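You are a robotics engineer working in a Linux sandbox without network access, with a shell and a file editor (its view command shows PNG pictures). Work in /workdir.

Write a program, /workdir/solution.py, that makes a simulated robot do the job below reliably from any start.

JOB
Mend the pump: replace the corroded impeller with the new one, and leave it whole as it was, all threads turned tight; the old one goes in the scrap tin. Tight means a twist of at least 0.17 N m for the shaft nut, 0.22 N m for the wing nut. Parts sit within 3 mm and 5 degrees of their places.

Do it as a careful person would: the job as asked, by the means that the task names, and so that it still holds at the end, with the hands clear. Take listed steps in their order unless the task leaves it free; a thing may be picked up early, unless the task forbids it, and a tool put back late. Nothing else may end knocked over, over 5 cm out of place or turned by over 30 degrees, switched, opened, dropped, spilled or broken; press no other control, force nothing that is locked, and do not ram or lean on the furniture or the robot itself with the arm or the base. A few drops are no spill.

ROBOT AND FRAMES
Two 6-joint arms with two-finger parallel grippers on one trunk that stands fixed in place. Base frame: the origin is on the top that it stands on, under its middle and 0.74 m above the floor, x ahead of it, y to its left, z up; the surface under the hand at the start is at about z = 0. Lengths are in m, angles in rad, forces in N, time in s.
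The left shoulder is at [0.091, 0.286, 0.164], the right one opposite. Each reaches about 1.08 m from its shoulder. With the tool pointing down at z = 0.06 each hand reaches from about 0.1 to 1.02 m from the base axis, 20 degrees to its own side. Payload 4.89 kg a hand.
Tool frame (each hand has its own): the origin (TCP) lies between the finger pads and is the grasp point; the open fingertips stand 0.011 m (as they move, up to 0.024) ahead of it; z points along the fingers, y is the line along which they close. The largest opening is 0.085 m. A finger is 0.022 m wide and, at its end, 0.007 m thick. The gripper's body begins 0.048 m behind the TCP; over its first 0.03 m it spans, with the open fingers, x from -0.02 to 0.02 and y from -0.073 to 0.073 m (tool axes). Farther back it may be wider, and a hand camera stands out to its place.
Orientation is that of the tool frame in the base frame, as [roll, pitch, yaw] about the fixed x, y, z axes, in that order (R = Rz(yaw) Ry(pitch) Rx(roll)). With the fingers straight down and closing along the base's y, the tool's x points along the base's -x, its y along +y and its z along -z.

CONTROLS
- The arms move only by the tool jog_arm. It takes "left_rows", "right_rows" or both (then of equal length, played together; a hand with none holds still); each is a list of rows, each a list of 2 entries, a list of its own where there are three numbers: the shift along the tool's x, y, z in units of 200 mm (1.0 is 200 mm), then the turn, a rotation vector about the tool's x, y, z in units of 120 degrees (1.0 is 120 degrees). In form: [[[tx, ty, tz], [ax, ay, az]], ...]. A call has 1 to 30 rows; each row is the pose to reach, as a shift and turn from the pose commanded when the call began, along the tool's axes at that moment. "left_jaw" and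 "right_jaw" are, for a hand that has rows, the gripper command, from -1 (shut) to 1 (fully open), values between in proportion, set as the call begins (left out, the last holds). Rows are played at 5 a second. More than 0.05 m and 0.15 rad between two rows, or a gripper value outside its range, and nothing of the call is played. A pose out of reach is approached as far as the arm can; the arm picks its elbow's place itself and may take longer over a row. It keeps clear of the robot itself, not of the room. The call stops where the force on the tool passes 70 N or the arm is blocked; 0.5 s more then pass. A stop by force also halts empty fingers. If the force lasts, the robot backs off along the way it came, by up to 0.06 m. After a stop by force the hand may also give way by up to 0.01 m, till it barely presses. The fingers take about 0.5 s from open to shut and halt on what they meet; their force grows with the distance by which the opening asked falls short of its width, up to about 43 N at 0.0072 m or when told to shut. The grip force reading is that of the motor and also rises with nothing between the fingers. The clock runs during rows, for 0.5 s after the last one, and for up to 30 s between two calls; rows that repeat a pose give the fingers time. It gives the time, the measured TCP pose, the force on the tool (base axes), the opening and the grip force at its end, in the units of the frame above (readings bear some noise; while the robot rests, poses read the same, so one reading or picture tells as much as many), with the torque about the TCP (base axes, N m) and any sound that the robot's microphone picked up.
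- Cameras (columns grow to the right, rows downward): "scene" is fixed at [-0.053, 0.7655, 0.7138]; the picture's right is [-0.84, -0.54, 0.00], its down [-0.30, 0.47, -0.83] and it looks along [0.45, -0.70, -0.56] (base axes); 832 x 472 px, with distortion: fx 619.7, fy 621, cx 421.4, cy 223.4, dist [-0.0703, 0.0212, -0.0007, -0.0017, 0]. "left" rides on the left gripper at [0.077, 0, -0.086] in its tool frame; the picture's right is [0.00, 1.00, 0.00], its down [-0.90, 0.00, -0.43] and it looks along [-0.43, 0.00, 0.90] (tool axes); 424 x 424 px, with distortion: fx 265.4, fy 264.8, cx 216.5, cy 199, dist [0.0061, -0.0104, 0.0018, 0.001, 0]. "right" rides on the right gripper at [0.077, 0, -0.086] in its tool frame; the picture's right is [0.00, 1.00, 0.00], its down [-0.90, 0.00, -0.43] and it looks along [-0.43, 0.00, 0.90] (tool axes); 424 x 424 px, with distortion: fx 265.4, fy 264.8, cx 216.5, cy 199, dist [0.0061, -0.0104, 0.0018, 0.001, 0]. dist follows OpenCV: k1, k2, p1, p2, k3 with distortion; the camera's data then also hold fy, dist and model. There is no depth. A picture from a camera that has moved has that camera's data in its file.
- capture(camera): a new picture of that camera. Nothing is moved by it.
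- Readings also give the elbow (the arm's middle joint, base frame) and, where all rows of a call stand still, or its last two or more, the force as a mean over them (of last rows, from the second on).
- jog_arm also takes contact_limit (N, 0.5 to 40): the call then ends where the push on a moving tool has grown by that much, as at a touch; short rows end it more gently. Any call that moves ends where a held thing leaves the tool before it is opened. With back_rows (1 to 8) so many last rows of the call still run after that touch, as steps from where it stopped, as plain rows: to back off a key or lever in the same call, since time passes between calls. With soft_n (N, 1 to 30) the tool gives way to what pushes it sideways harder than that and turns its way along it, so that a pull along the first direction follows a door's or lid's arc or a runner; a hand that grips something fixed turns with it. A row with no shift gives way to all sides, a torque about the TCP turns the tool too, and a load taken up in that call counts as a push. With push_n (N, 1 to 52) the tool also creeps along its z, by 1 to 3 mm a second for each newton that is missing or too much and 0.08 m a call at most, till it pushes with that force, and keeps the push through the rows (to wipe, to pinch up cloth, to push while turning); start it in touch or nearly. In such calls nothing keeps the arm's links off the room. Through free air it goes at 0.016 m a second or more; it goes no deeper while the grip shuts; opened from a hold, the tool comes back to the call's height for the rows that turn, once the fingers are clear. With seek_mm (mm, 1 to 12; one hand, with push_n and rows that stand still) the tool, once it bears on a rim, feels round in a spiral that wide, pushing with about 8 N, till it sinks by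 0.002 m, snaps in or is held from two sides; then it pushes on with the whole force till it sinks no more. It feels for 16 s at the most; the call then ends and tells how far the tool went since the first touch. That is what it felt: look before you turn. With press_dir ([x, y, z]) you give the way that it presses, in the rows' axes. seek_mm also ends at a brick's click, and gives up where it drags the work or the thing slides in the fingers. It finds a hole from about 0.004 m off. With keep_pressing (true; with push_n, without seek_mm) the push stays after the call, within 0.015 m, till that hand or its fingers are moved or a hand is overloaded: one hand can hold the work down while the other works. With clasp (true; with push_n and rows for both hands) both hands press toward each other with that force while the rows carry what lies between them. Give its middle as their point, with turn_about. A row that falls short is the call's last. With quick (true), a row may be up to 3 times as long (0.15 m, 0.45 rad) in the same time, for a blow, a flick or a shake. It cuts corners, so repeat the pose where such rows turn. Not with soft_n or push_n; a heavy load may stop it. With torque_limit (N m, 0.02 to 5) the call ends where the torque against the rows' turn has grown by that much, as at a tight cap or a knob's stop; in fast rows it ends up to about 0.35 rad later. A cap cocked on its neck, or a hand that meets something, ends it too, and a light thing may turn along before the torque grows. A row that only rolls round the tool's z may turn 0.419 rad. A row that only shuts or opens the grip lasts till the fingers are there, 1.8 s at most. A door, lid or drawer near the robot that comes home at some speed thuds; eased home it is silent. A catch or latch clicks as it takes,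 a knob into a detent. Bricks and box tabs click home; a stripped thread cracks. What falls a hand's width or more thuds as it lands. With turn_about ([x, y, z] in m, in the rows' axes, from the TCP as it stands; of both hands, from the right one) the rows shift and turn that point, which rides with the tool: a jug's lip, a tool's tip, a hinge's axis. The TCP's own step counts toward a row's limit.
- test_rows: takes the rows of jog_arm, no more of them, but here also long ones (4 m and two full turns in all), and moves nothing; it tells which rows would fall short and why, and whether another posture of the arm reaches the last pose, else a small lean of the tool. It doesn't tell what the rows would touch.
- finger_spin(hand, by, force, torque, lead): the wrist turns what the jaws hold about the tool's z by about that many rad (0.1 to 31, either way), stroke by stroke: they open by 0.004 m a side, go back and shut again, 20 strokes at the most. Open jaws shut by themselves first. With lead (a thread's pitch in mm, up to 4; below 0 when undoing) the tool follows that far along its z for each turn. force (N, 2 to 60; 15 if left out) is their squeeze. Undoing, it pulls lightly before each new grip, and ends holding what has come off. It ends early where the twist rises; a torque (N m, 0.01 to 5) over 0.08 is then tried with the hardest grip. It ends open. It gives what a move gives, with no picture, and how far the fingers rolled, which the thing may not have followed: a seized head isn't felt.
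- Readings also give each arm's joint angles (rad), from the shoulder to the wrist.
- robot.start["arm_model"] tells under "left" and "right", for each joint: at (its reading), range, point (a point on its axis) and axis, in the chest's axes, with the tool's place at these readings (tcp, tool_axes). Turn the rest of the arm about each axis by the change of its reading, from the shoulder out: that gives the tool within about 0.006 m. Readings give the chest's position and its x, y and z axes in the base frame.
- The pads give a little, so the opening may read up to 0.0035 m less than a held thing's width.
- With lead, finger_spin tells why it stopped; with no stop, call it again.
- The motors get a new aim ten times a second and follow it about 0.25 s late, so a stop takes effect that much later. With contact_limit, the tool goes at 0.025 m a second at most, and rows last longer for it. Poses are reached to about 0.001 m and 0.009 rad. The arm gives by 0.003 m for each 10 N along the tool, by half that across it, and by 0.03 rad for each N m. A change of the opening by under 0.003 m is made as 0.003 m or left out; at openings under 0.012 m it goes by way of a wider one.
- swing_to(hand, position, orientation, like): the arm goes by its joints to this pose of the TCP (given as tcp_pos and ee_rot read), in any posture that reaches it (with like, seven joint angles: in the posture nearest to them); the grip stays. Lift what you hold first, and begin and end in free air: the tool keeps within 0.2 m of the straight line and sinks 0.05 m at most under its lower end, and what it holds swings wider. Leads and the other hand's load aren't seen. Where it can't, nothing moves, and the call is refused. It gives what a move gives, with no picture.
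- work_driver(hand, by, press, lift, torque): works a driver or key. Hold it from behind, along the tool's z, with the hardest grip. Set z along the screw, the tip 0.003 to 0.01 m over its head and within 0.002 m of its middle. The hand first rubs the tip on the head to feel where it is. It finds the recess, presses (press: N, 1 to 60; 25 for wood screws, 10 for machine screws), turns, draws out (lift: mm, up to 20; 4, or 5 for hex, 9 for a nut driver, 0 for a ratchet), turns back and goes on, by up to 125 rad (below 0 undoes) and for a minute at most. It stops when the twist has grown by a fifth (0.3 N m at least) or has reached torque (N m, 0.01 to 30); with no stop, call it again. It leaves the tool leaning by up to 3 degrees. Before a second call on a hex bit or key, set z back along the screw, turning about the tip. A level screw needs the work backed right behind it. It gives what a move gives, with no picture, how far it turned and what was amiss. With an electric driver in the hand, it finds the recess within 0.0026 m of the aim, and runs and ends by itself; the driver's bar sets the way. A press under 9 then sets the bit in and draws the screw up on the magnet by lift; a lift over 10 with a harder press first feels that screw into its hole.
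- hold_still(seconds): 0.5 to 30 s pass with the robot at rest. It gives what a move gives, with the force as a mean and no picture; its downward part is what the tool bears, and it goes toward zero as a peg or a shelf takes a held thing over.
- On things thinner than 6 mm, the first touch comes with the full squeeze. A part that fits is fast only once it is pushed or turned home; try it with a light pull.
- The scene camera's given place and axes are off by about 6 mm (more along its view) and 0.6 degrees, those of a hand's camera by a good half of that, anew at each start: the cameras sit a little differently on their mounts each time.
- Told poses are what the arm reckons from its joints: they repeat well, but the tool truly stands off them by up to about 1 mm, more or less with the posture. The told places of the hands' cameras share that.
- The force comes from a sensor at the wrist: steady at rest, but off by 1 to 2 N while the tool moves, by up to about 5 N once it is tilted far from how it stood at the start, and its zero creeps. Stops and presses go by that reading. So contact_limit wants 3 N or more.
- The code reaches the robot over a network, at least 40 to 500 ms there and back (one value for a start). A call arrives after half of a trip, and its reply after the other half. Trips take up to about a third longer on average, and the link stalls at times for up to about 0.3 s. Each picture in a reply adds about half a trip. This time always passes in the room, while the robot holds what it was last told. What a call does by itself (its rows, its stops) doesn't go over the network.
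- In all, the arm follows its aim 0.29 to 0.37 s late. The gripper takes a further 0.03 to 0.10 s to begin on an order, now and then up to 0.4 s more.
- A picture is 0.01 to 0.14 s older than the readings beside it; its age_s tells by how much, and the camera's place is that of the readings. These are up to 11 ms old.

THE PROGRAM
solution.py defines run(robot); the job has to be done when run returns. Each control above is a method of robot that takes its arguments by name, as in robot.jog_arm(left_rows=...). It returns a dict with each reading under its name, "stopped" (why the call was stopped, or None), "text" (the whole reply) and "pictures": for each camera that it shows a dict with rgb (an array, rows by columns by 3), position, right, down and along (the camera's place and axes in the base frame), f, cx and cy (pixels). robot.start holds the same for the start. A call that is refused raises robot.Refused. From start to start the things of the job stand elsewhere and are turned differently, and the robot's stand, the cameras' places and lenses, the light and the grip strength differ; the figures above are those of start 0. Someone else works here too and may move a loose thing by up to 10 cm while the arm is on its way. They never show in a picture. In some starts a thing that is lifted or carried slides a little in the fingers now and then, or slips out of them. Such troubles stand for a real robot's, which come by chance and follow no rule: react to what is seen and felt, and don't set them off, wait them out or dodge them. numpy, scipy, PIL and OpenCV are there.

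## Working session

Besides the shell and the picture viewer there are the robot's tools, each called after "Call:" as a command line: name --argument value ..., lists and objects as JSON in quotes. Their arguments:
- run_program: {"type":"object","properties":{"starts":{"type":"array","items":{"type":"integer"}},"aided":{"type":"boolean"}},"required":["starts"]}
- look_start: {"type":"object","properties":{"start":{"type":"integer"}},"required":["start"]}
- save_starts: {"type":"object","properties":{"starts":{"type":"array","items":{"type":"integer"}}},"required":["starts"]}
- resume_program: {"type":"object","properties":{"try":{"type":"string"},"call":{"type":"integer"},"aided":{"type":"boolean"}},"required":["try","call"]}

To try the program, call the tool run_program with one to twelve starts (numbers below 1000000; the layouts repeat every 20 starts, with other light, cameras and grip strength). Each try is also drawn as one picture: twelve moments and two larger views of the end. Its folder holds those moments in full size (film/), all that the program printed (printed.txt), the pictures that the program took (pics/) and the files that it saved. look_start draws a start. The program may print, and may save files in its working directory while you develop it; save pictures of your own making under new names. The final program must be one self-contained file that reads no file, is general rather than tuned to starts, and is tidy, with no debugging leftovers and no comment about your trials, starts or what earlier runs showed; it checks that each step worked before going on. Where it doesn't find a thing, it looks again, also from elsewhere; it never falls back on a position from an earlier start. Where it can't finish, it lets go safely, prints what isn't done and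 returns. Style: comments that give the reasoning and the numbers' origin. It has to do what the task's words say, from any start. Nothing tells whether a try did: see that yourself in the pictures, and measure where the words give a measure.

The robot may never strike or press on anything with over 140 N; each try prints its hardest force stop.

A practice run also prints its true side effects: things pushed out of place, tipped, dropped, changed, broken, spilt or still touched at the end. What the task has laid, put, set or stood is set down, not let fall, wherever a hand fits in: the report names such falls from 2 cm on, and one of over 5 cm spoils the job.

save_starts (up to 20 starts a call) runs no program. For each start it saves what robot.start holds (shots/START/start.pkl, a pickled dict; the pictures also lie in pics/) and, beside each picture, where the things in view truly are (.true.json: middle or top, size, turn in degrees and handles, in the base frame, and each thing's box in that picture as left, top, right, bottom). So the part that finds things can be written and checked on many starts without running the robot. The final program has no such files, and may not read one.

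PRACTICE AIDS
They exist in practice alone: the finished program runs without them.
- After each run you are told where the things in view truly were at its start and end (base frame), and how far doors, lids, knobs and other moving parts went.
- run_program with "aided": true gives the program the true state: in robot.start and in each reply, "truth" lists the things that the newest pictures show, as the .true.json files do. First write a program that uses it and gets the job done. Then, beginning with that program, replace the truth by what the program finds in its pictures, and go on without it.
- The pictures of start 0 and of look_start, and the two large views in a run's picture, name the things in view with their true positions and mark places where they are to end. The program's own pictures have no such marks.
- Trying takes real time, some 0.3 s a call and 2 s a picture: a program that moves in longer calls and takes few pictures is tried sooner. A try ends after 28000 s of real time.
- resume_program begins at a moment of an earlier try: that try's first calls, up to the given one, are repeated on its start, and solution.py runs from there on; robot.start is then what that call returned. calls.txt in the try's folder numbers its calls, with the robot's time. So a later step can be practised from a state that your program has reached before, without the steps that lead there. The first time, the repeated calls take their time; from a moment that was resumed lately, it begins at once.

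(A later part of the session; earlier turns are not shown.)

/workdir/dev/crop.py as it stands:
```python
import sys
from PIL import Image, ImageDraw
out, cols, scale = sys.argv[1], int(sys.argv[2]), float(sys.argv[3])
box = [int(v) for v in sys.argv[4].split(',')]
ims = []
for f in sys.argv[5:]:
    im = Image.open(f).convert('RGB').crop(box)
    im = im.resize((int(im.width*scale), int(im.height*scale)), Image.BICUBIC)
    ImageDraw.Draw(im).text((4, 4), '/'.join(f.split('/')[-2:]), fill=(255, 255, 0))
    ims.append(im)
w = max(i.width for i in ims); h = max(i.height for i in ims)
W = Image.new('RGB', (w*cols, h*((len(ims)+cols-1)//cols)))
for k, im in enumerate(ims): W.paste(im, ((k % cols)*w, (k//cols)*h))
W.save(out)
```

View /workdir/tmp/m1.png

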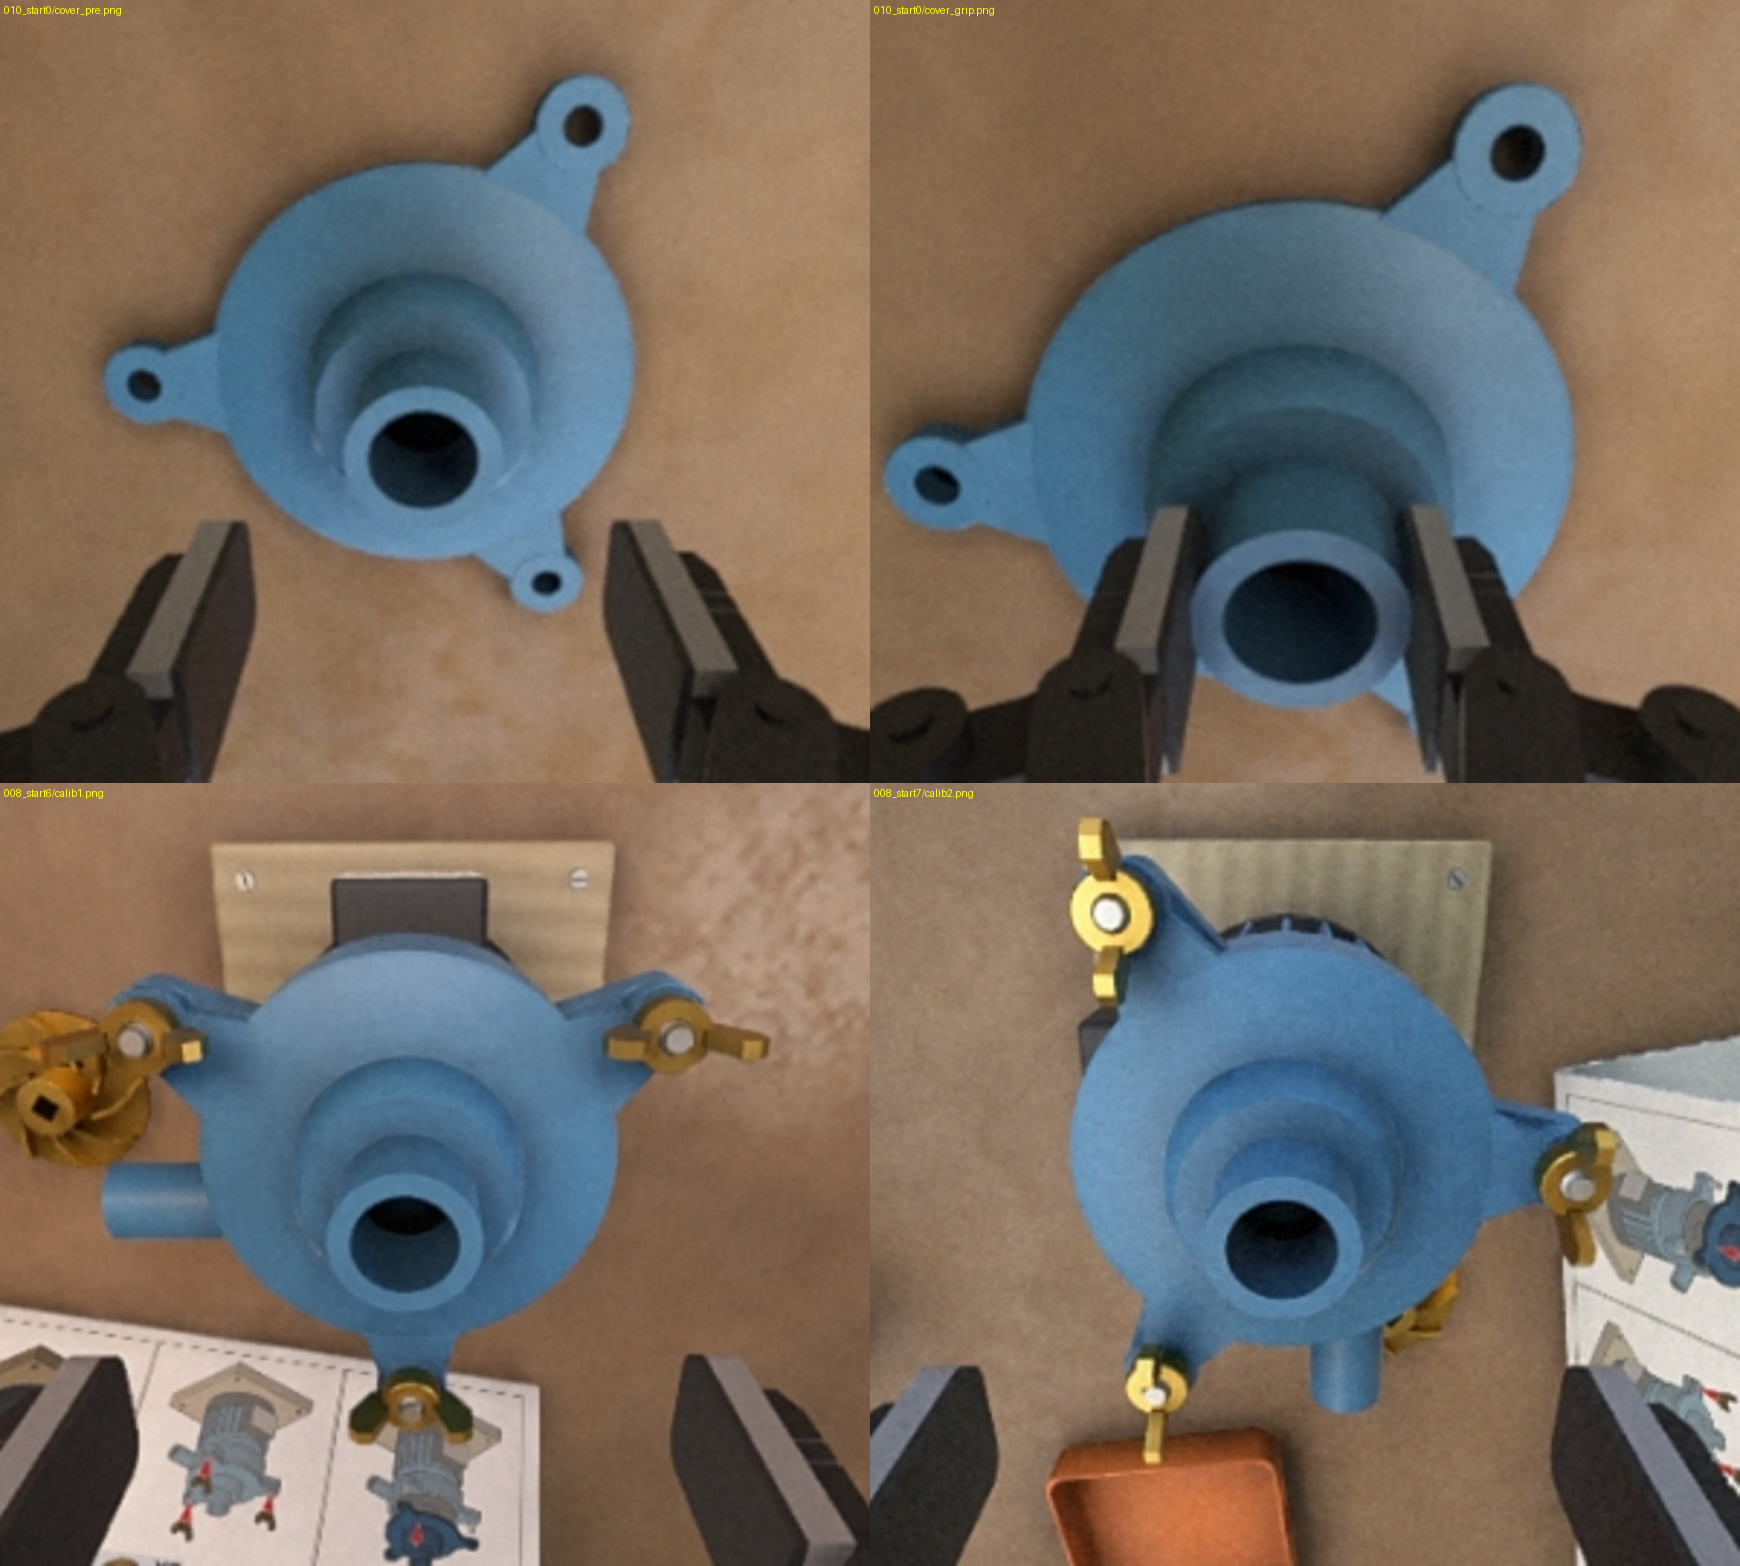

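```bash
cd /workdir && python dev/crop.py tmp/m1.png 4 4.2 167,170,267,290 runs/010_start0/shaft_pre.png runs/010_start0/shaft_grip.png runs/010_start0/shaft_held.png runs/010_start0/shaft_on.png runs/009_start0/nut_pre.png runs/009_start0/nut_pre2.png runs/009_start0/shaft_put.png runs/009_start0/shaft_put2.png runs/010_start0/wing_pre.png runs/010_start0/wing_grip.png runs/008_start4/wing0_put2.png runs/008_start6/wing1_put2.png && python dev/crop.py tmp/m2.png 3 3 127,120,307,300 runs/010_start0/new_pre.png runs/010_start0/new_grip.png runs/009_start0/old_pre.png runs/009_start0/old_lift.png runs/010_start0/diff_pre.png runs/009_start0/bare0.png
```

```text
(no output)
```

View /workdir/tmp/m1.png

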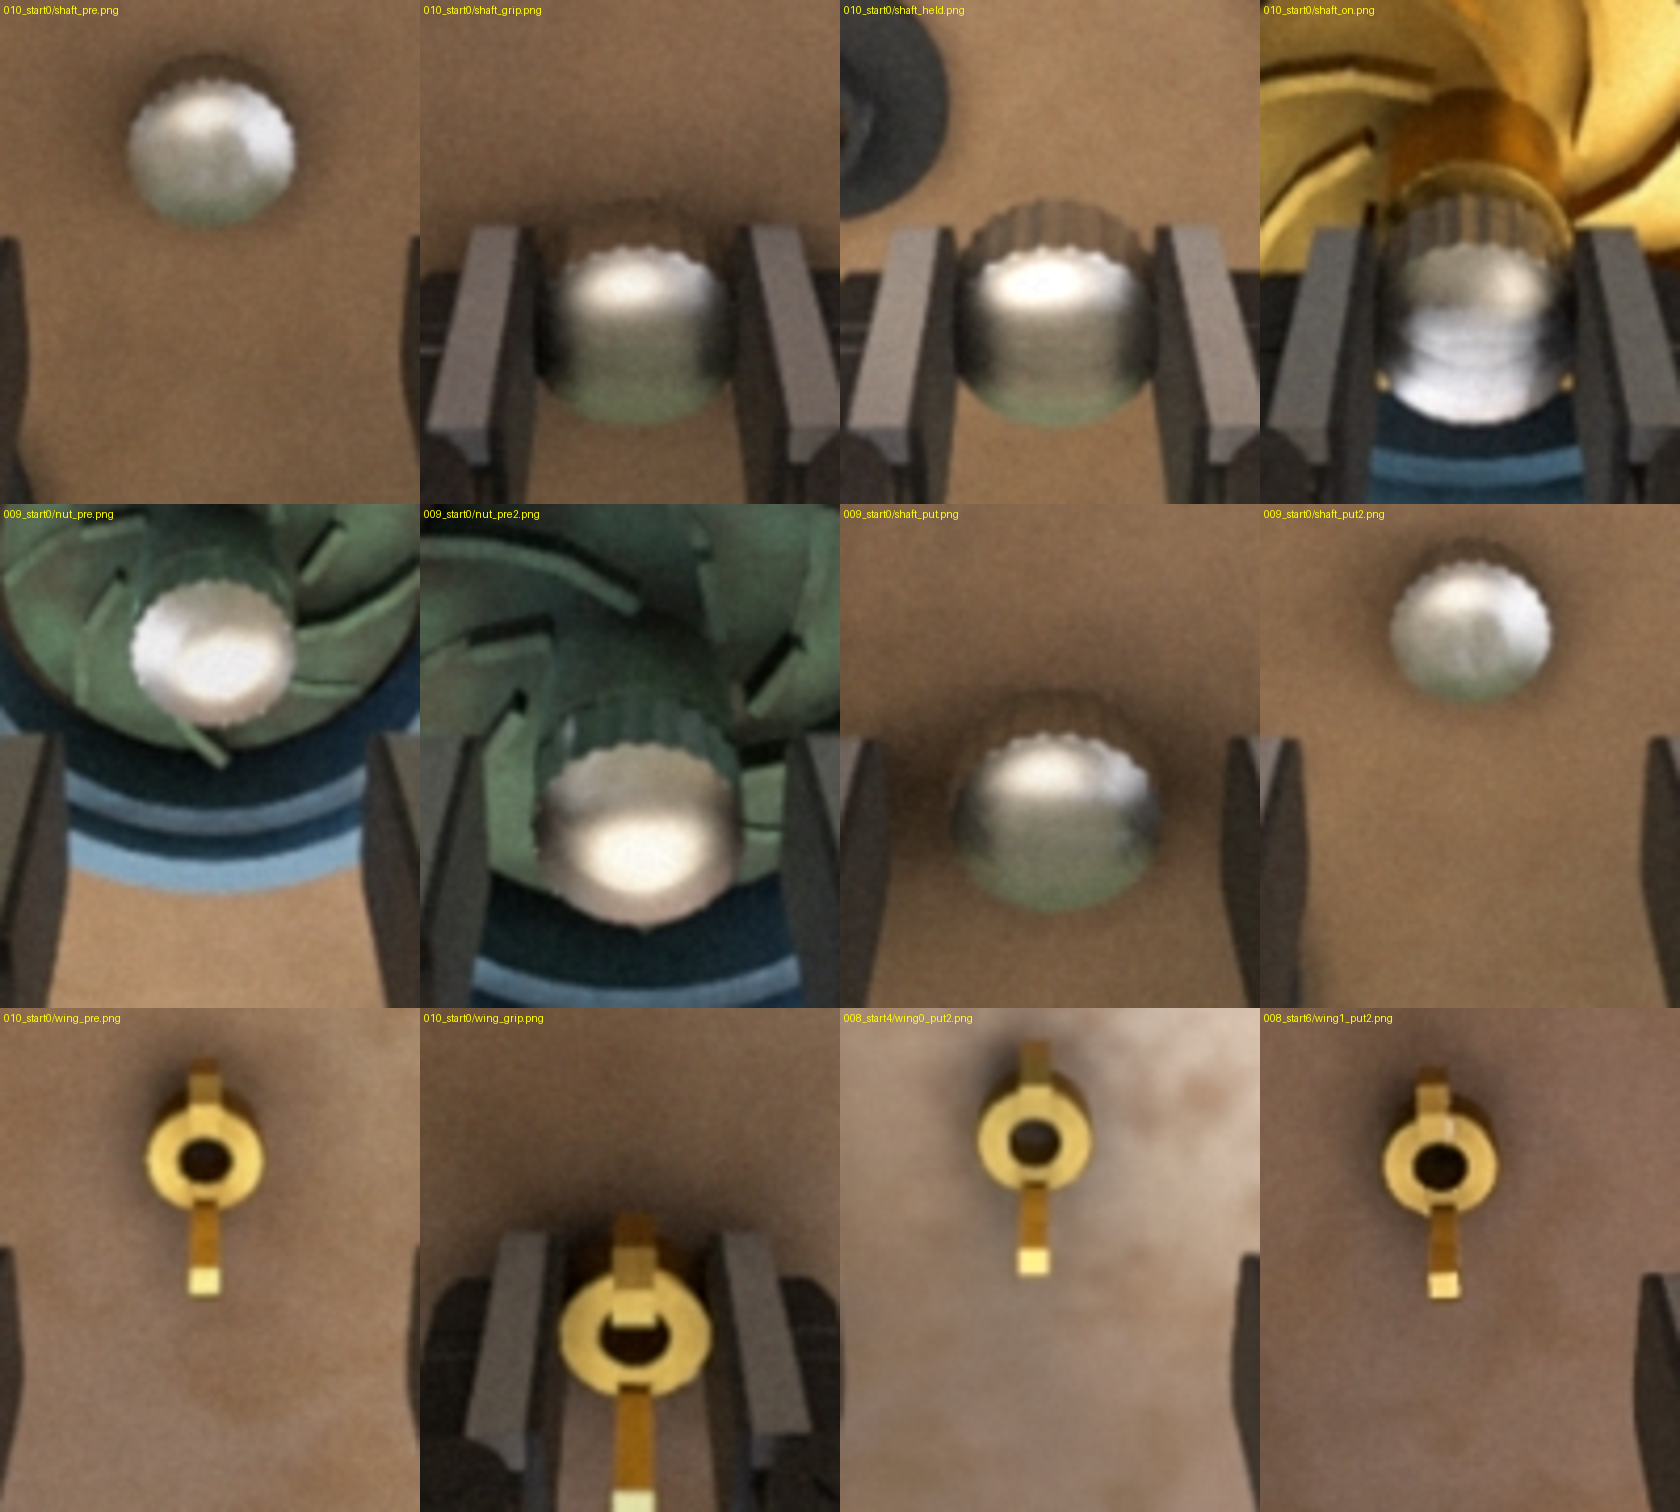

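View /workdir/tmp/m2.png

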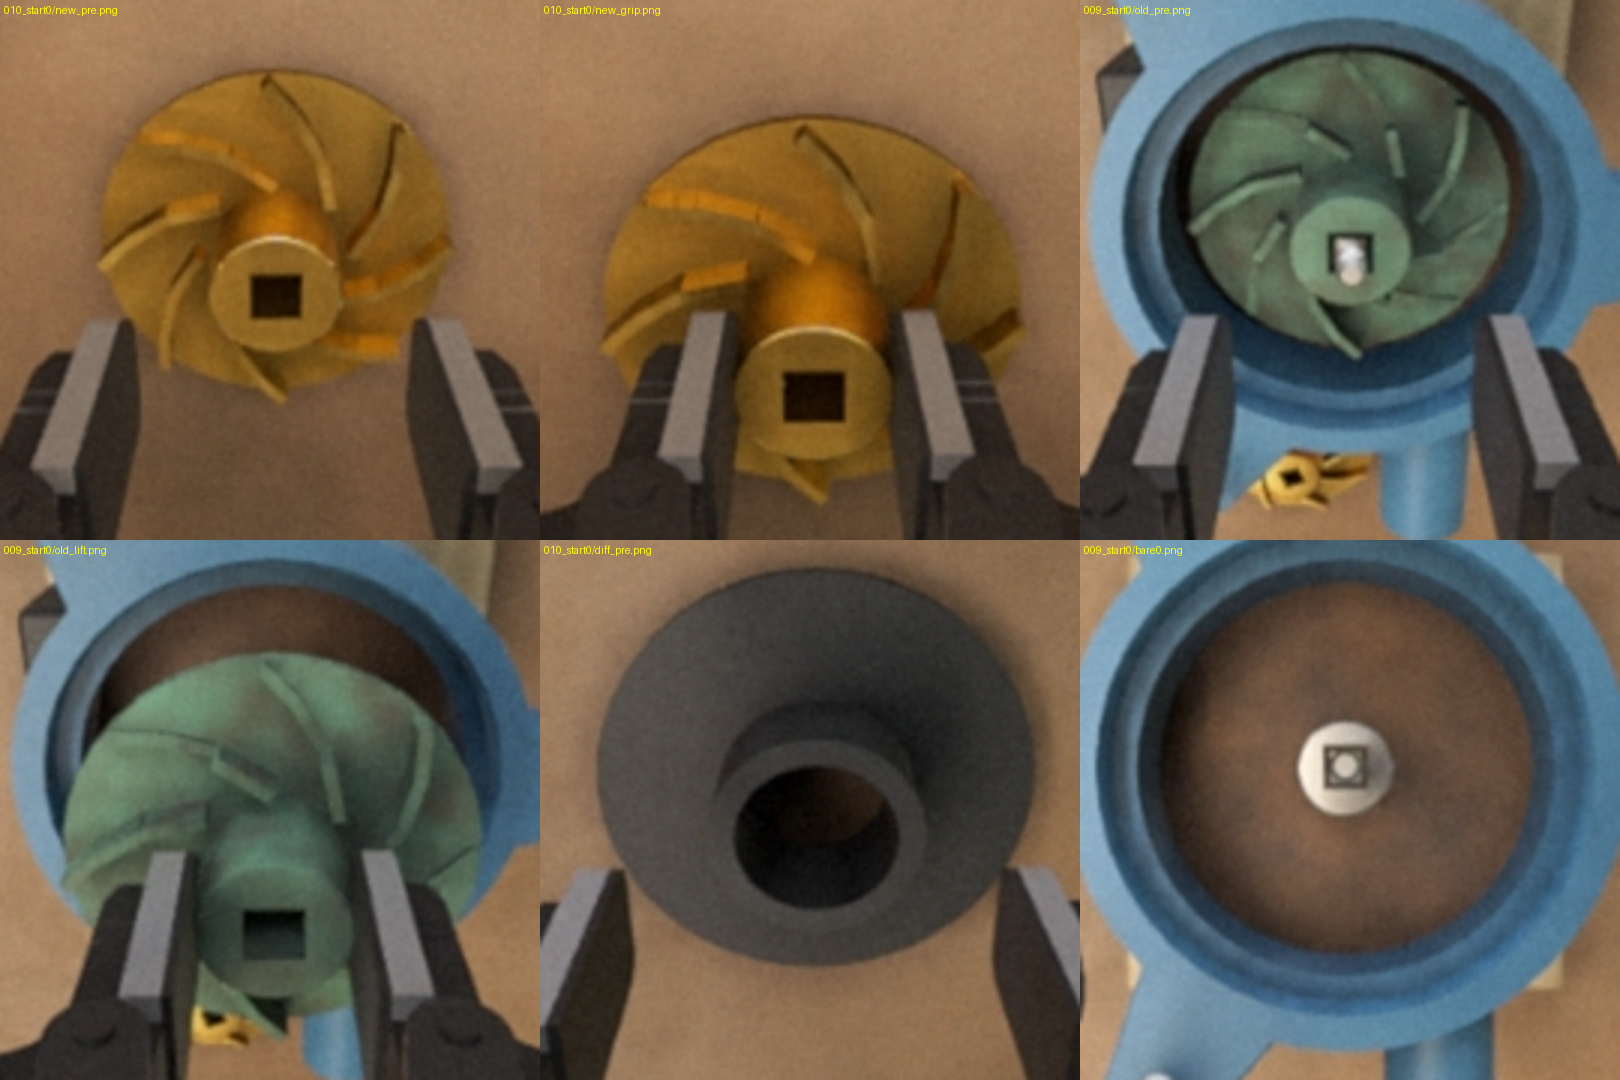

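```bash
cd /workdir && python - <<'EOF'
import pickle
d=pickle.load(open('runs/008_start4/calib0.pkl','rb'))
print({k:v for k,v in d['pic'].items() if k!='rgb'}); print(d['state'])
s=pickle.load(open('shots/4/start.pkl','rb'))
print([k for k in s]); print(s['arm_model']['left']); print({k:v for k,v in s['pictures']['left'].items() if k!='rgb'})
import glob
for i in range(20):
    s=pickle.load(open('shots/%d/start.pkl'%i,'rb')); p=s['pictures']['left']
    print(i, s['left_tcp_pos'], s['left_ee_rot'], s['right_tcp_pos'], s['chest position'], p['f'], p['fy'], p['cx'], p['cy'], p['dist'])
EOF
```

```text
{'position': array([0.3396, 0.0741, 0.3566]), 'right': array([-1.    , -0.0012, -0.0011]), 'down': array([-0.0015,  0.9036,  0.4283]), 'along': array([ 5.000e-04,  4.283e-01, -9.036e-01]), 'f': 265.4, 'cx': 216.5, 'cy': 199.0, 'fy': 264.8, 'dist': array([ 0.0061, -0.0104,  0.0018,  0.001 ,  0.    ]), 'model': 'radial', 'age_s': 0.023}
{'stopped': None, 't': 13.7, 'left_tcp_pos': [0.3399, 0.1497, 0.2703], 'left_ee_rot': [3.14, -0.003, -1.571], 'left_ft_force': [0.2, 0.1, 0.9], 'left_wrist_torque': [-0.02, 0.02, 0.0], 'left_gripper_width': 0.0852, 'left_grip_force': 0.1, 'left_joint angles': [0.414, -0.291, 0.0, 2.012, 1.721, 1.567, 1.984], 'left_elbow': [-0.055, 0.463, 0.5711], 'right_tcp_pos': [-0.1813, -0.7631, 0.5001], 'right_ee_rot': [-3.14, -0.002, 0.635], 'right_ft_force': [-0.6, -0.4, 0.1], 'right_wrist_torque': [0.05, -0.08, 0.0], 'right_gripper_width': 0.0852, 'right_grip_force': 0.1, 'right_joint angles': [-2.508, -0.143, 0.0, 1.3, 1.155, 1.573, -0.002], 'right_elbow': [0.113, -0.39, 0.5851], 'chest position': [-0.0001, -0.0001, 0.1641], 'chest axes': [[1.0, 0.0, 0.0], [0.0, 1.0, 0.0], [0.0, 0.0, 1.0]], 'arm_model': {'left': {'at': [0.16022, -0.18588, 0.0, 1.3624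, 1.17688, 1.57027, 0.16022], 'range': [[-2.96706, 2.96706], [-1.65806, 1.95477], [0.0, 0.0], [0.03491, 2.86234], [-1.15192, 4.76475], [-2.96706, 2.96706], [-3.05433, 3.05433]], 'point': [[0.06, 0.42, 0.0], [0.038, 0.2838, 0.0], [0.038, 0.2838, 0.0], [-0.0186, 0.4256, 0.4177], [0.3387, 0.3679, 0.5683], [0.3184, 0.2425, 0.5683], [0.4171, 0.2265, 0.4683]], 'axis': [[0.0, 0.0, -1.0], [0.1595, 0.9872, 0.0], [0.0, 0.0, 0.0], [0.1595, 0.9872, 0.0], [-0.1595, -0.9872, 0.0], [0.9872, -0.1595, 0.0003], [-0.0002, 0.0006, 1.0]], 'slides': [False, False, False, False, False, False, False], 'tcp': [0.4172, 0.2264, 0.3263], 'tool_axes': [[-1.0, 0.0001, -0.0002], [0.0001, 1.0, -0.0006], [0.0002, -0.0006, -1.0]]}, 'right': {'at': [0.0089, -0.06528, 0.0, 1.41023, 1.3453, 1.57062, 0.00873], 'range': [[-2.96706, 2.96706], [-1.65806, 1.95477], [0.0, 0.0], [0.03491, 2.86234], [-1.15192, 4.76475], [-2.96706, 2.96706], [-3.05433, 3.05433]], 'point': [[0.06, -0.42, 0.0], [0.0588, -0.282, 0.0], [0.0588, -0.282, 0.0], [0.0322, -0.4132, 0.4241], [0.4143, -0.4099, 0.5119], [0.4131, -0.2829, 0.5119], [0.5132, -0.282, 0.4119]], 'axis': [[0.0, 0.0, 1.0], [-0.0088, 1.0, 0.0], [0.0, 0.0, 0.0], [-0.0088, 1.0, 0.0], [0.0088, -1.0, 0.0], [-1.0, -0.0088, -0.0002], [0.0002, 0.0002, -1.0]], 'slides': [False, False, False, False, False, False, False], 'tcp': [0.5132, -0.282, 0.2699], 'tool_axes': [[-1.0, -0.0001, -0.0002], [-0.0001, 1.0, 0.0002], [0.0002, 0.0002, -1.0]]}}, "right joints allow a turn about the tool's z of": [2.967, -2.967], 'taken': '', "left joints allow a turn about the tool's z of": [4.887, -1.047]}
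['stopped', 'text', 't', 'left_tcp_pos', 'left_ee_rot', 'left_ft_force', 'left_wrist_torque', 'left_gripper_width', 'left_grip_force', 'left_joint angles', 'left_elbow', 'right_tcp_pos', 'right_ee_rot', 'right_ft_force', 'right_wrist_torque', 'right_gripper_width', 'right_grip_force', 'right_joint angles', 'right_elbow', 'chest position', 'chest axes', 'pictures', 'arm_model']
{'at': [0.16022, -0.18588, 0.0, 1.3624, 1.17688, 1.57027, 0.16022], 'range': [[-2.96706, 2.96706], [-1.65806, 1.95477], [0.0, 0.0], [0.03491, 2.86234], [-1.15192, 4.76475], [-2.96706, 2.96706], [-3.05433, 3.05433]], 'point': [[0.06, 0.42, 0.0], [0.038, 0.2838, 0.0], [0.038, 0.2838, 0.0], [-0.0186, 0.4256, 0.4177], [0.3387, 0.3679, 0.5683], [0.3184, 0.2425, 0.5683], [0.4171, 0.2265, 0.4683]], 'axis': [[0.0, 0.0, -1.0], [0.1595, 0.9872, 0.0], [0.0, 0.0, 0.0], [0.1595, 0.9872, 0.0], [-0.1595, -0.9872, 0.0], [0.9872, -0.1595, 0.0003], [-0.0002, 0.0006, 1.0]], 'slides': [False, False, False, False, False, False, False], 'tcp': [0.4172, 0.2264, 0.3263], 'tool_axes': [[-1.0, 0.0001, -0.0002], [0.0001, 1.0, -0.0006], [0.0002, -0.0006, -1.0]]}
{'position': array([0.3404, 0.2274, 0.5766]), 'right': array([-1.4e-03,  1.0e+00,  7.0e-04]), 'down': array([9.017e-01, 9.000e-04, 4.322e-01]), 'along': array([ 0.4322,  0.0013, -0.9017]), 'f': 265.4, 'cx': 216.5, 'cy': 199.0, 'fy': 264.8, 'dist': array([ 0.0061, -0.0104,  0.0018,  0.001 ,  0.    ]), 'model': 'radial', 'age_s': 0.034}
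0 [0.5642, 0.3996, 0.4113] [-3.141, 0.0, 3.141] [0.4702, -0.0631, 0.3941] [-0.0, 0.0, 0.164] 265.4 264.8 216.5 199.0 [ 0.0061 -0.0104  0.0018  0.001   0.    ]
1 [0.4566, 0.1298, 0.3885] [-3.141, 0.0, -3.141] [0.4886, -0.2756, 0.4143] [-0.0001, 0.0001, 0.1639] 265.4 264.8 216.5 199.0 [ 0.0061 -0.0104  0.0018  0.001   0.    ]
2 [0.476, 0.2974, 0.4603] [3.142, 0.002, -3.14] [0.3697, -0.1182, 0.4626] [-0.0001, -0.0001, 0.1641] 265.4 264.8 216.5 199.0 [ 0.0061 -0.0104  0.0018  0.001   0.    ]
3 [0.447, 0.3387, 0.4695] [-3.141, 0.0, -3.142] [0.3836, -0.0623, 0.4775] [0.0002, 0.0001, 0.1639] 265.4 264.8 216.5 199.0 [ 0.0061 -0.0104  0.0018  0.001   0.    ]
4 [0.4173, 0.2263, 0.4903] [3.141, 0.0, -3.141] [0.5133, -0.2822, 0.4338] [-0.0001, -0.0001, 0.1641] 265.4 264.8 216.5 199.0 [ 0.0061 -0.0104  0.0018  0.001   0.    ]
5 [0.4955, 0.502, 0.3951] [-3.141, 0.0, 3.141] [0.4678, -0.081, 0.3927] [0.0001, 0.0, 0.164] 265.4 264.8 216.5 199.0 [ 0.0061 -0.0104  0.0018  0.001   0.    ]
6 [0.4963, 0.262, 0.4337] [3.142, 0.0, -3.14] [0.4236, -0.2137, 0.4474] [0.0, -0.0001, 0.1641] 265.4 264.8 216.5 199.0 [ 0.0061 -0.0104  0.0018  0.001   0.    ]
7 [0.437, 0.3528, 0.4538] [3.142, 0.003, 3.141] [0.4613, -0.1128, 0.396] [0.0002, 0.0, 0.164] 265.4 264.8 216.5 199.0 [ 0.0061 -0.0104  0.0018  0.001   0.    ]
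8 [0.3982, 0.2582, 0.4863] [-3.142, 0.0, -3.141] [0.3696, -0.1202, 0.4612] [0.0, -0.0001, 0.1639] 265.4 264.8 216.5 199.0 [ 0.0061 -0.0104  0.0018  0.001   0.    ]
9 [0.4093, 0.2405, 0.4688] [-3.142, 0.0, 3.141] [0.5134, -0.2821, 0.4338] [0.0002, -0.0002, 0.164] 265.4 264.8 216.5 199.0 [ 0.0061 -0.0104  0.0018  0.001   0.    ]
10 [0.4005, 0.3931, 0.4757] [-3.142, 0.0, 3.141] [0.5563, -0.0718, 0.3834] [-0.0002, 0.0001, 0.1638] 265.4 264.8 216.5 199.0 [ 0.0061 -0.0104  0.0018  0.001   0.    ]
11 [0.3229, 0.3487, 0.4907] [-3.142, 0.002, -3.141] [0.386, 0.0443, 0.4198] [-0.0001, -0.0, 0.1639] 265.4 264.8 216.5 199.0 [ 0.0061 -0.0104  0.0018  0.001   0.    ]
12 [0.3697, 0.2981, 0.4655] [3.141, 0.004, 3.14] [0.4742, -0.0231, 0.4375] [0.0002, 0.0, 0.1639] 265.4 264.8 216.5 199.0 [ 0.0061 -0.0104  0.0018  0.001   0.    ]
13 [0.4664, 0.3124, 0.4141] [-3.141, 0.0, 3.141] [0.3857, -0.0469, 0.4863] [-0.0001, 0.0001, 0.1639] 265.4 264.8 216.5 199.0 [ 0.0061 -0.0104  0.0018  0.001   0.    ]
14 [0.4485, 0.3359, 0.4637] [3.141, 0.001, -3.14] [0.3804, -0.0779, 0.4237] [-0.0001, 0.0, 0.164] 265.4 264.8 216.5 199.0 [ 0.0061 -0.0104  0.0018  0.001   0.    ]
15 [0.44, 0.178, 0.4233] [-3.141, 0.0, -3.141] [0.3677, -0.1247, 0.4746] [0.0001, -0.0, 0.1642] 265.4 264.8 216.5 199.0 [ 0.0061 -0.0104  0.0018  0.001   0.    ]
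16 [0.4642, 0.3158, 0.4167] [3.142, 0.0, -3.14] [0.4631, -0.1045, 0.4005] [0.0001, -0.0001, 0.1639] 265.4 264.8 216.5 199.0 [ 0.0061 -0.0104  0.0018  0.001   0.    ]
17 [0.5497, 0.3509, 0.4219] [-3.141, 0.0, -3.141] [0.3841, -0.0595, 0.4867] [-0.0, -0.0002, 0.1641] 265.4 264.8 216.5 199.0 [ 0.0061 -0.0104  0.0018  0.001   0.    ]
18 [0.3946, 0.2642, 0.4821] [3.141, 0.0, -3.142] [0.3837, -0.0599, 0.4873] [0.0002, 0.0, 0.1641] 265.4 264.8 216.5 199.0 [ 0.0061 -0.0104  0.0018  0.001   0.    ]
19 [0.3695, 0.2977, 0.4858] [3.141, 0.0, -3.141] [0.4653, -0.098, 0.3967] [-0.0, -0.0001, 0.1638] 265.4 264.8 216.5 199.0 [ 0.0061 -0.0104  0.0018  0.001   0.    ]
```

```bash
cd /workdir && cat > dev/vis.py <<'EOF'
import numpy as np, cv2, pickle
from scipy.spatial.transform import Rotation as Rot
from scipy.ndimage import map_coordinates
np.set_printoptions(precision=4, suppress=True, linewidth=200)
PI = np.pi
def Rz(a): return Rot.from_euler('z', a).as_matrix()
def tip(w): return 0.011 + np.sqrt(0.0575**2 - (0.037 - (0.085 - w) / 2)**2) - 0.044
def unit(v): return v / np.linalg.norm(v, axis=-1, keepdims=True)

def ring(r, z, n, a1, a2, outline=False, at=(0, 0)):
    """rows: point, tangent, normal 1, normal 2, outline flag; a1, a2: elevation of the two faces' normals, degrees from outward"""
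    a = np.arange(n) * 2 * PI / n
    out = np.stack([np.cos(a), np.sin(a), 0 * a], 1); up = np.array([0, 0, 1.])
    nn = [out * np.cos(np.radians(e)) + up * np.sin(np.radians(e)) for e in (a1, a2)]
    return np.hstack([out * r + [*at, z], np.cross(up, out), *nn, np.full((n, 1), outline)])
def line(p, q, n):
    p, q = np.array(p, float), np.array(q, float)
    u = (np.arange(n)[:, None] + 0.5) / n
    return np.hstack([p + (q - p) * u, np.tile([*unit(q - p), 0, 0, 1, 0, 0, 1, 0], (n, 1))])
def turned(E, a, shift=(0, 0, 0)):
    E = E.copy(); E[:, :12] = (E[:, :12].reshape(-1, 3) @ Rz(a).T).reshape(-1, 12); E[:, :3] += shift
    return E

class View:
    def __init__(s, pic, st, name='left'):
        s.rgb = np.asarray(pic['rgb'])
        s.img = cv2.GaussianBlur(s.rgb.astype(np.float32), (0, 0), 0.7)
        s.p0 = np.array(pic['position'], float)
        s.R0 = np.array([pic['right'], pic['down'], pic['along']], float).T
        s.K = np.array([pic['f'], pic.get('fy', pic['f']), pic['cx'], pic['cy']], float); s.dist = np.array(pic['dist'], float)
        s.tp = np.array(st[name + '_tcp_pos']); s.tR = Rot.from_euler('xyz', st[name + '_ee_rot']).as_matrix(); s.w = st[name + '_gripper_width']
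        s.fix(np.zeros(7))
    def fix(s, c):
        s.p = s.p0 + s.R0 @ c[:3]; s.R = s.R0 @ Rot.from_rotvec(c[3:6]).as_matrix(); s.zoom = 1 + c[6]
    def project(s, P):
        Q = (P - s.p) @ s.R
        z = np.maximum(Q[..., 2], 1e-3); x = np.clip(Q[..., 0] / z, -1.5, 1.5); y = np.clip(Q[..., 1] / z, -1.5, 1.5)
        k1, k2, p1, p2, k3 = s.dist; r2 = x * x + y * y; g = 1 + r2 * (k1 + r2 * (k2 + r2 * k3))
        u = x * g + 2 * p1 * x * y + p2 * (r2 + 2 * x * x); v = y * g + p1 * (r2 + 2 * y * y) + 2 * p2 * x * y
        return np.stack([u * s.K[0] * s.zoom + s.K[2], v * s.K[1] * s.zoom + s.K[3]], -1)
    def hidden(s, P):
        """behind a finger or the gripper's body"""
        c = (s.p - s.tp) @ s.tR; Q = (P - s.tp) @ s.tR - c
        h = np.zeros(len(P), bool)
        for x in (0.0115, 0, -0.0115):
            u = (x - c[0]) / np.minimum(Q[:, 0], -1e-6)
            y = np.abs(c[1] + u * Q[:, 1]) - s.w / 2; back = tip(s.w) - (c[2] + u * Q[:, 2])
            h |= (u < 1) & ((back > -0.001) & (y > -0.001) & (y < 0.009 + 1.0 * back) | (back > 0.06))
        return h
    def sample(s, uv):
        uv = uv.astype(np.float32); sh = uv.shape[:-1]; uv = uv.reshape(-1, 2)
        return np.stack([map_coordinates(s.img[..., k], [uv[:, 1], uv[:, 0]], order=1, mode='nearest') for k in range(3)], -1).reshape(*sh, 3)
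    def seen(s, E, R, t):
        """indices of visible edge samples, their pixels and normals"""
        P = E[:, :3] @ R.T + t; d = unit(s.p - P) @ R
        f1 = (E[:, 6:9] * d).sum(1) > 0; f2 = (E[:, 9:12] * d).sum(1) > 0
        uv = s.project(P); tg = unit(s.project(P + 1e-4 * E[:, 3:6] @ R.T) - uv + 1e-9)
        H, W = s.img.shape[:2]
        ok = np.where(E[:, 12] > 0, f1 ^ f2, f1 | f2) & ~s.hidden(P) & (uv > 4).all(1) & (uv < [W - 5, H - 5]).all(1)
        return np.flatnonzero(ok), uv[ok], tg[ok] @ [[0, 1], [-1, 0]]
    def edges(s, uv, nrm, reach):
        """offset of the strongest colour step along each normal, and its strength"""
        o = np.arange(-reach - 1, reach + 1.01, 0.5)
        tg = nrm @ [[0, 1], [-1, 0]]
        pts = uv[:, None, None] + o[None, :, None, None] * nrm[:, None, None] + np.array([-1, 0, 1.])[None, None, :, None] * tg[:, None, None]
        prof = s.sample(pts).mean(2)
        g = np.linalg.norm(prof[:, 2:] - prof[:, :-2], axis=-1); o = o[1:-1]
        peak = (g[:, 1:-1] >= g[:, :-2]) & (g[:, 1:-1] >= g[:, 2:])
        k = np.argmax(peak * np.sqrt(g[:, 1:-1]) * np.exp(-0.5 * (o[1:-1] / reach)**2), 1) + 1; i = np.arange(len(g))
        a, b, c = g[i, k - 1], g[i, k], g[i, k + 1]
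        return o[k] + 0.25 * np.clip((a - c) / np.minimum(a - 2 * b + c, -1e-6), -1, 1), b * peak[i, k - 1]

def fit(views, model, x, sigma, reaches=(4, 3, 2, 1.5, 1.5), G0=6.):
    """model(x, view) -> edges, R, t"""
    x0 = np.array(x, float); x = x0.copy(); sigma = np.array(sigma, float)
    for reach in reaches:
        J, r, w, S = [], [], [], []
        for v in views:
            E, R, t = model(x, v); i, uv, nrm = v.seen(E, R, t)
            if len(i) == 0: continue
            off, g = v.edges(uv, nrm, reach); cols = []
            for k in range(len(x)):
                y = x.copy(); y[k] += 0.01 * sigma[k]; E, R, t = model(y, v)
                cols.append(((v.project(E[i, :3] @ R.T + t) - uv) * nrm).sum(1) / 0.01)
            J.append(np.array(cols).T); r.append(off); w.append(g**2 / (g**2 + G0**2)); S.append(g)
        J, r, w = np.vstack(J), np.concatenate(r), np.concatenate(w); d = np.zeros(len(x))
        for _ in range(6):
            ww = w / (1 + ((r - J @ d) / (0.3 * reach))**2)**2 / 0.5**2
            H = (J.T * ww) @ J + np.eye(len(x))
            d = np.linalg.solve(H, (J.T * ww) @ r - (x - x0) / sigma)
        x = x + d * sigma
    res = r - J @ d
    for v in views: model(x, v)
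    return x, dict(match=float(np.mean(w * (np.abs(res) < 0.8))), rms=float(np.sqrt((ww * res**2).sum() / ww.sum())), n=len(r), sd=np.sqrt(np.diag(np.linalg.inv(H))) * sigma)

def load(f):
    d = pickle.load(open('/workdir/runs/' + f + '.pkl', 'rb')); v = View(d['pic'], d['state']); v.truth = d.get('truth'); v.name = f
    return v
def overlay(v, E, R, t, scale=4, pad=12, size=None):
    i, uv, nrm = v.seen(E, R, t)
    lo = np.maximum(uv.min(0) - pad, 0).astype(int); hi = np.minimum(uv.max(0) + pad, 423).astype(int)
    if size: scale = size / max(hi - lo)
    im = cv2.resize(v.rgb[lo[1]:hi[1], lo[0]:hi[0]], None, fx=scale, fy=scale, interpolation=cv2.INTER_CUBIC)
    for p in (uv - lo + 0.5) * scale - 0.5: cv2.circle(im, (int(p[0] * 16), int(p[1] * 16)), 20, (255, 0, 0), -1, cv2.LINE_AA, 4)
    cv2.putText(im, v.name[-28:], (2, 10), 0, 0.35, (255, 255, 0))
    return im
def montage(ims, cols, out):
    w = max(i.shape[1] for i in ims); h = max(i.shape[0] for i in ims)
    W = np.zeros((h * ((len(ims) + cols - 1) // cols), w * cols, 3), np.uint8)
    for k, im in enumerate(ims): W[k // cols * h:k // cols * h + im.shape[0], k % cols * w:k % cols * w + im.shape[1]] = im
    cv2.imwrite(out, W[..., ::-1])
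EOF
cat > dev/t1.py <<'EOF'
from vis import *
C = {0: (0.29, 0.15), 4: (0.34, 0.15), 6: (0.29, 0.10), 7: (0.29, 0.15)}
def shape(g):
    return np.vstack([ring(g[0], 0.207, 36, 90, 180), ring(g[1], 0.207, 30, 90, 0), ring(g[2], g[3], 60, 70, 0, True)] +
        [turned(np.vstack([ring(g[4], g[5], 12, 90, 0), ring(g[6], g[7], 20, 90, 0)]), 0, Rz(a) @ [g[8], 0, 0]) for a in (0, 2 * PI / 3, -2 * PI / 3)])
g0 = np.array([0.012, 0.017, 0.054, 0.161, 0.003, 0.174, 0.009, 0.172, 0.074])
ims = []; cal = {}
for s in C:
    V = [load('008_start%d/%s' % (s, n)) for n in ['survey0', 'survey1', 'survey2', 'calib0', 'calib1', 'calib2', 'calib3', 'wing0_pre']]
    def m1(x, v):
        v.fix(np.r_[x[3:9], 0]); return shape(g0)[:66], Rz(x[2]), np.array([x[0], x[1], 0])
    x, q = fit(V, m1, [*C[s], 0] + [0] * 6, [.002, .002, .01] + [.003] * 3 + [.006] * 3, (10, 8, 5, 3, 2))
    def m2(x, v):
        v.fix(x[3:10]); return shape(x[10:]), Rz(x[2]), np.array([x[0], x[1], 0])
    x, q = fit(V, m2, [*x, 0, *g0], [.002, .002, .01] + [.003] * 3 + [.006] * 3 + [0.005] + [0.001] * 8 + [1e-5], (4, 3, 3, 2, 2, 1.5, 1.5))
    print(s, x[:10] * 1000, x[10:] * 1000, q['match'], q['rms']); print('   sd', q['sd'] * 1000)
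    if s in (4, 7): ims += [overlay(v, *m2(x, v), size=560) for v in (V[3], V[4], V[7])]
montage(ims, 3, '/workdir/tmp/m1.png')
EOF
cd dev && time python t1.py
```

```text
0 [291.1825 150.1919   3.0983  -1.4754   1.5233  -2.8354  -0.6316   6.4989   0.4272   3.2326] [ 11.6723  17.0211  55.8911 161.8813   2.7832 174.6291   8.6826 171.4295  74.0006] 0.8033087253570557 0.19662058755033168
   sd [0.0208 0.0236 0.9594 0.0966 0.0974 0.2581 0.4934 0.4756 0.7751 1.6085 0.0264 0.0352 0.0712 0.178  0.0357 0.1327 0.0305 0.1138 0.0099]
4 [340.4546 150.9225   1.6457   0.6307   0.5824   0.2512  -2.5307   5.6171   4.531    4.6457] [ 11.685   17.035   56.0101 161.638    2.8801 174.7567   8.735  171.5228  74.0024] 0.8025298118591309 0.21556280767870184
   sd [0.0208 0.0222 0.9248 0.1022 0.0972 0.2657 0.5114 0.5082 0.7556 1.7125 0.0267 0.0335 0.0684 0.1796 0.0341 0.1371 0.0307 0.1167 0.0099]
6 [290.5096  98.5195  -1.5497   3.0902  -1.6261  -0.2567  -1.859    2.9656   5.4831   1.8125] [ 11.7702  17.0129  55.9328 161.8827   2.8236 174.8936   8.6191 171.493   74.0012] 0.8257148861885071 0.1889838209208699
   sd [0.0204 0.0219 0.9398 0.0991 0.094  0.2546 0.4789 0.4873 0.7816 1.6088 0.0262 0.0335 0.0667 0.1684 0.0337 0.1255 0.03   0.1159 0.0099]
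7 [291.0891 150.8057   5.8352   2.7416  -2.7644   4.4334  -2.4353   4.752   -3.9652   3.2672] [ 11.817   16.9936  55.9652 162.0566   2.8754 174.8813   8.7738 171.549   74.0014] 0.8062974810600281 0.22003257132014586
   sd [0.0208 0.0228 0.9605 0.1035 0.097  0.2556 0.508  0.5157 0.7971 1.6653 0.0268 0.0344 0.0666 0.1805 0.0349 0.1323 0.0313 0.1119 0.0099]
real	0m3.575s
user	0m3.548s
sys	0m0.143s
```

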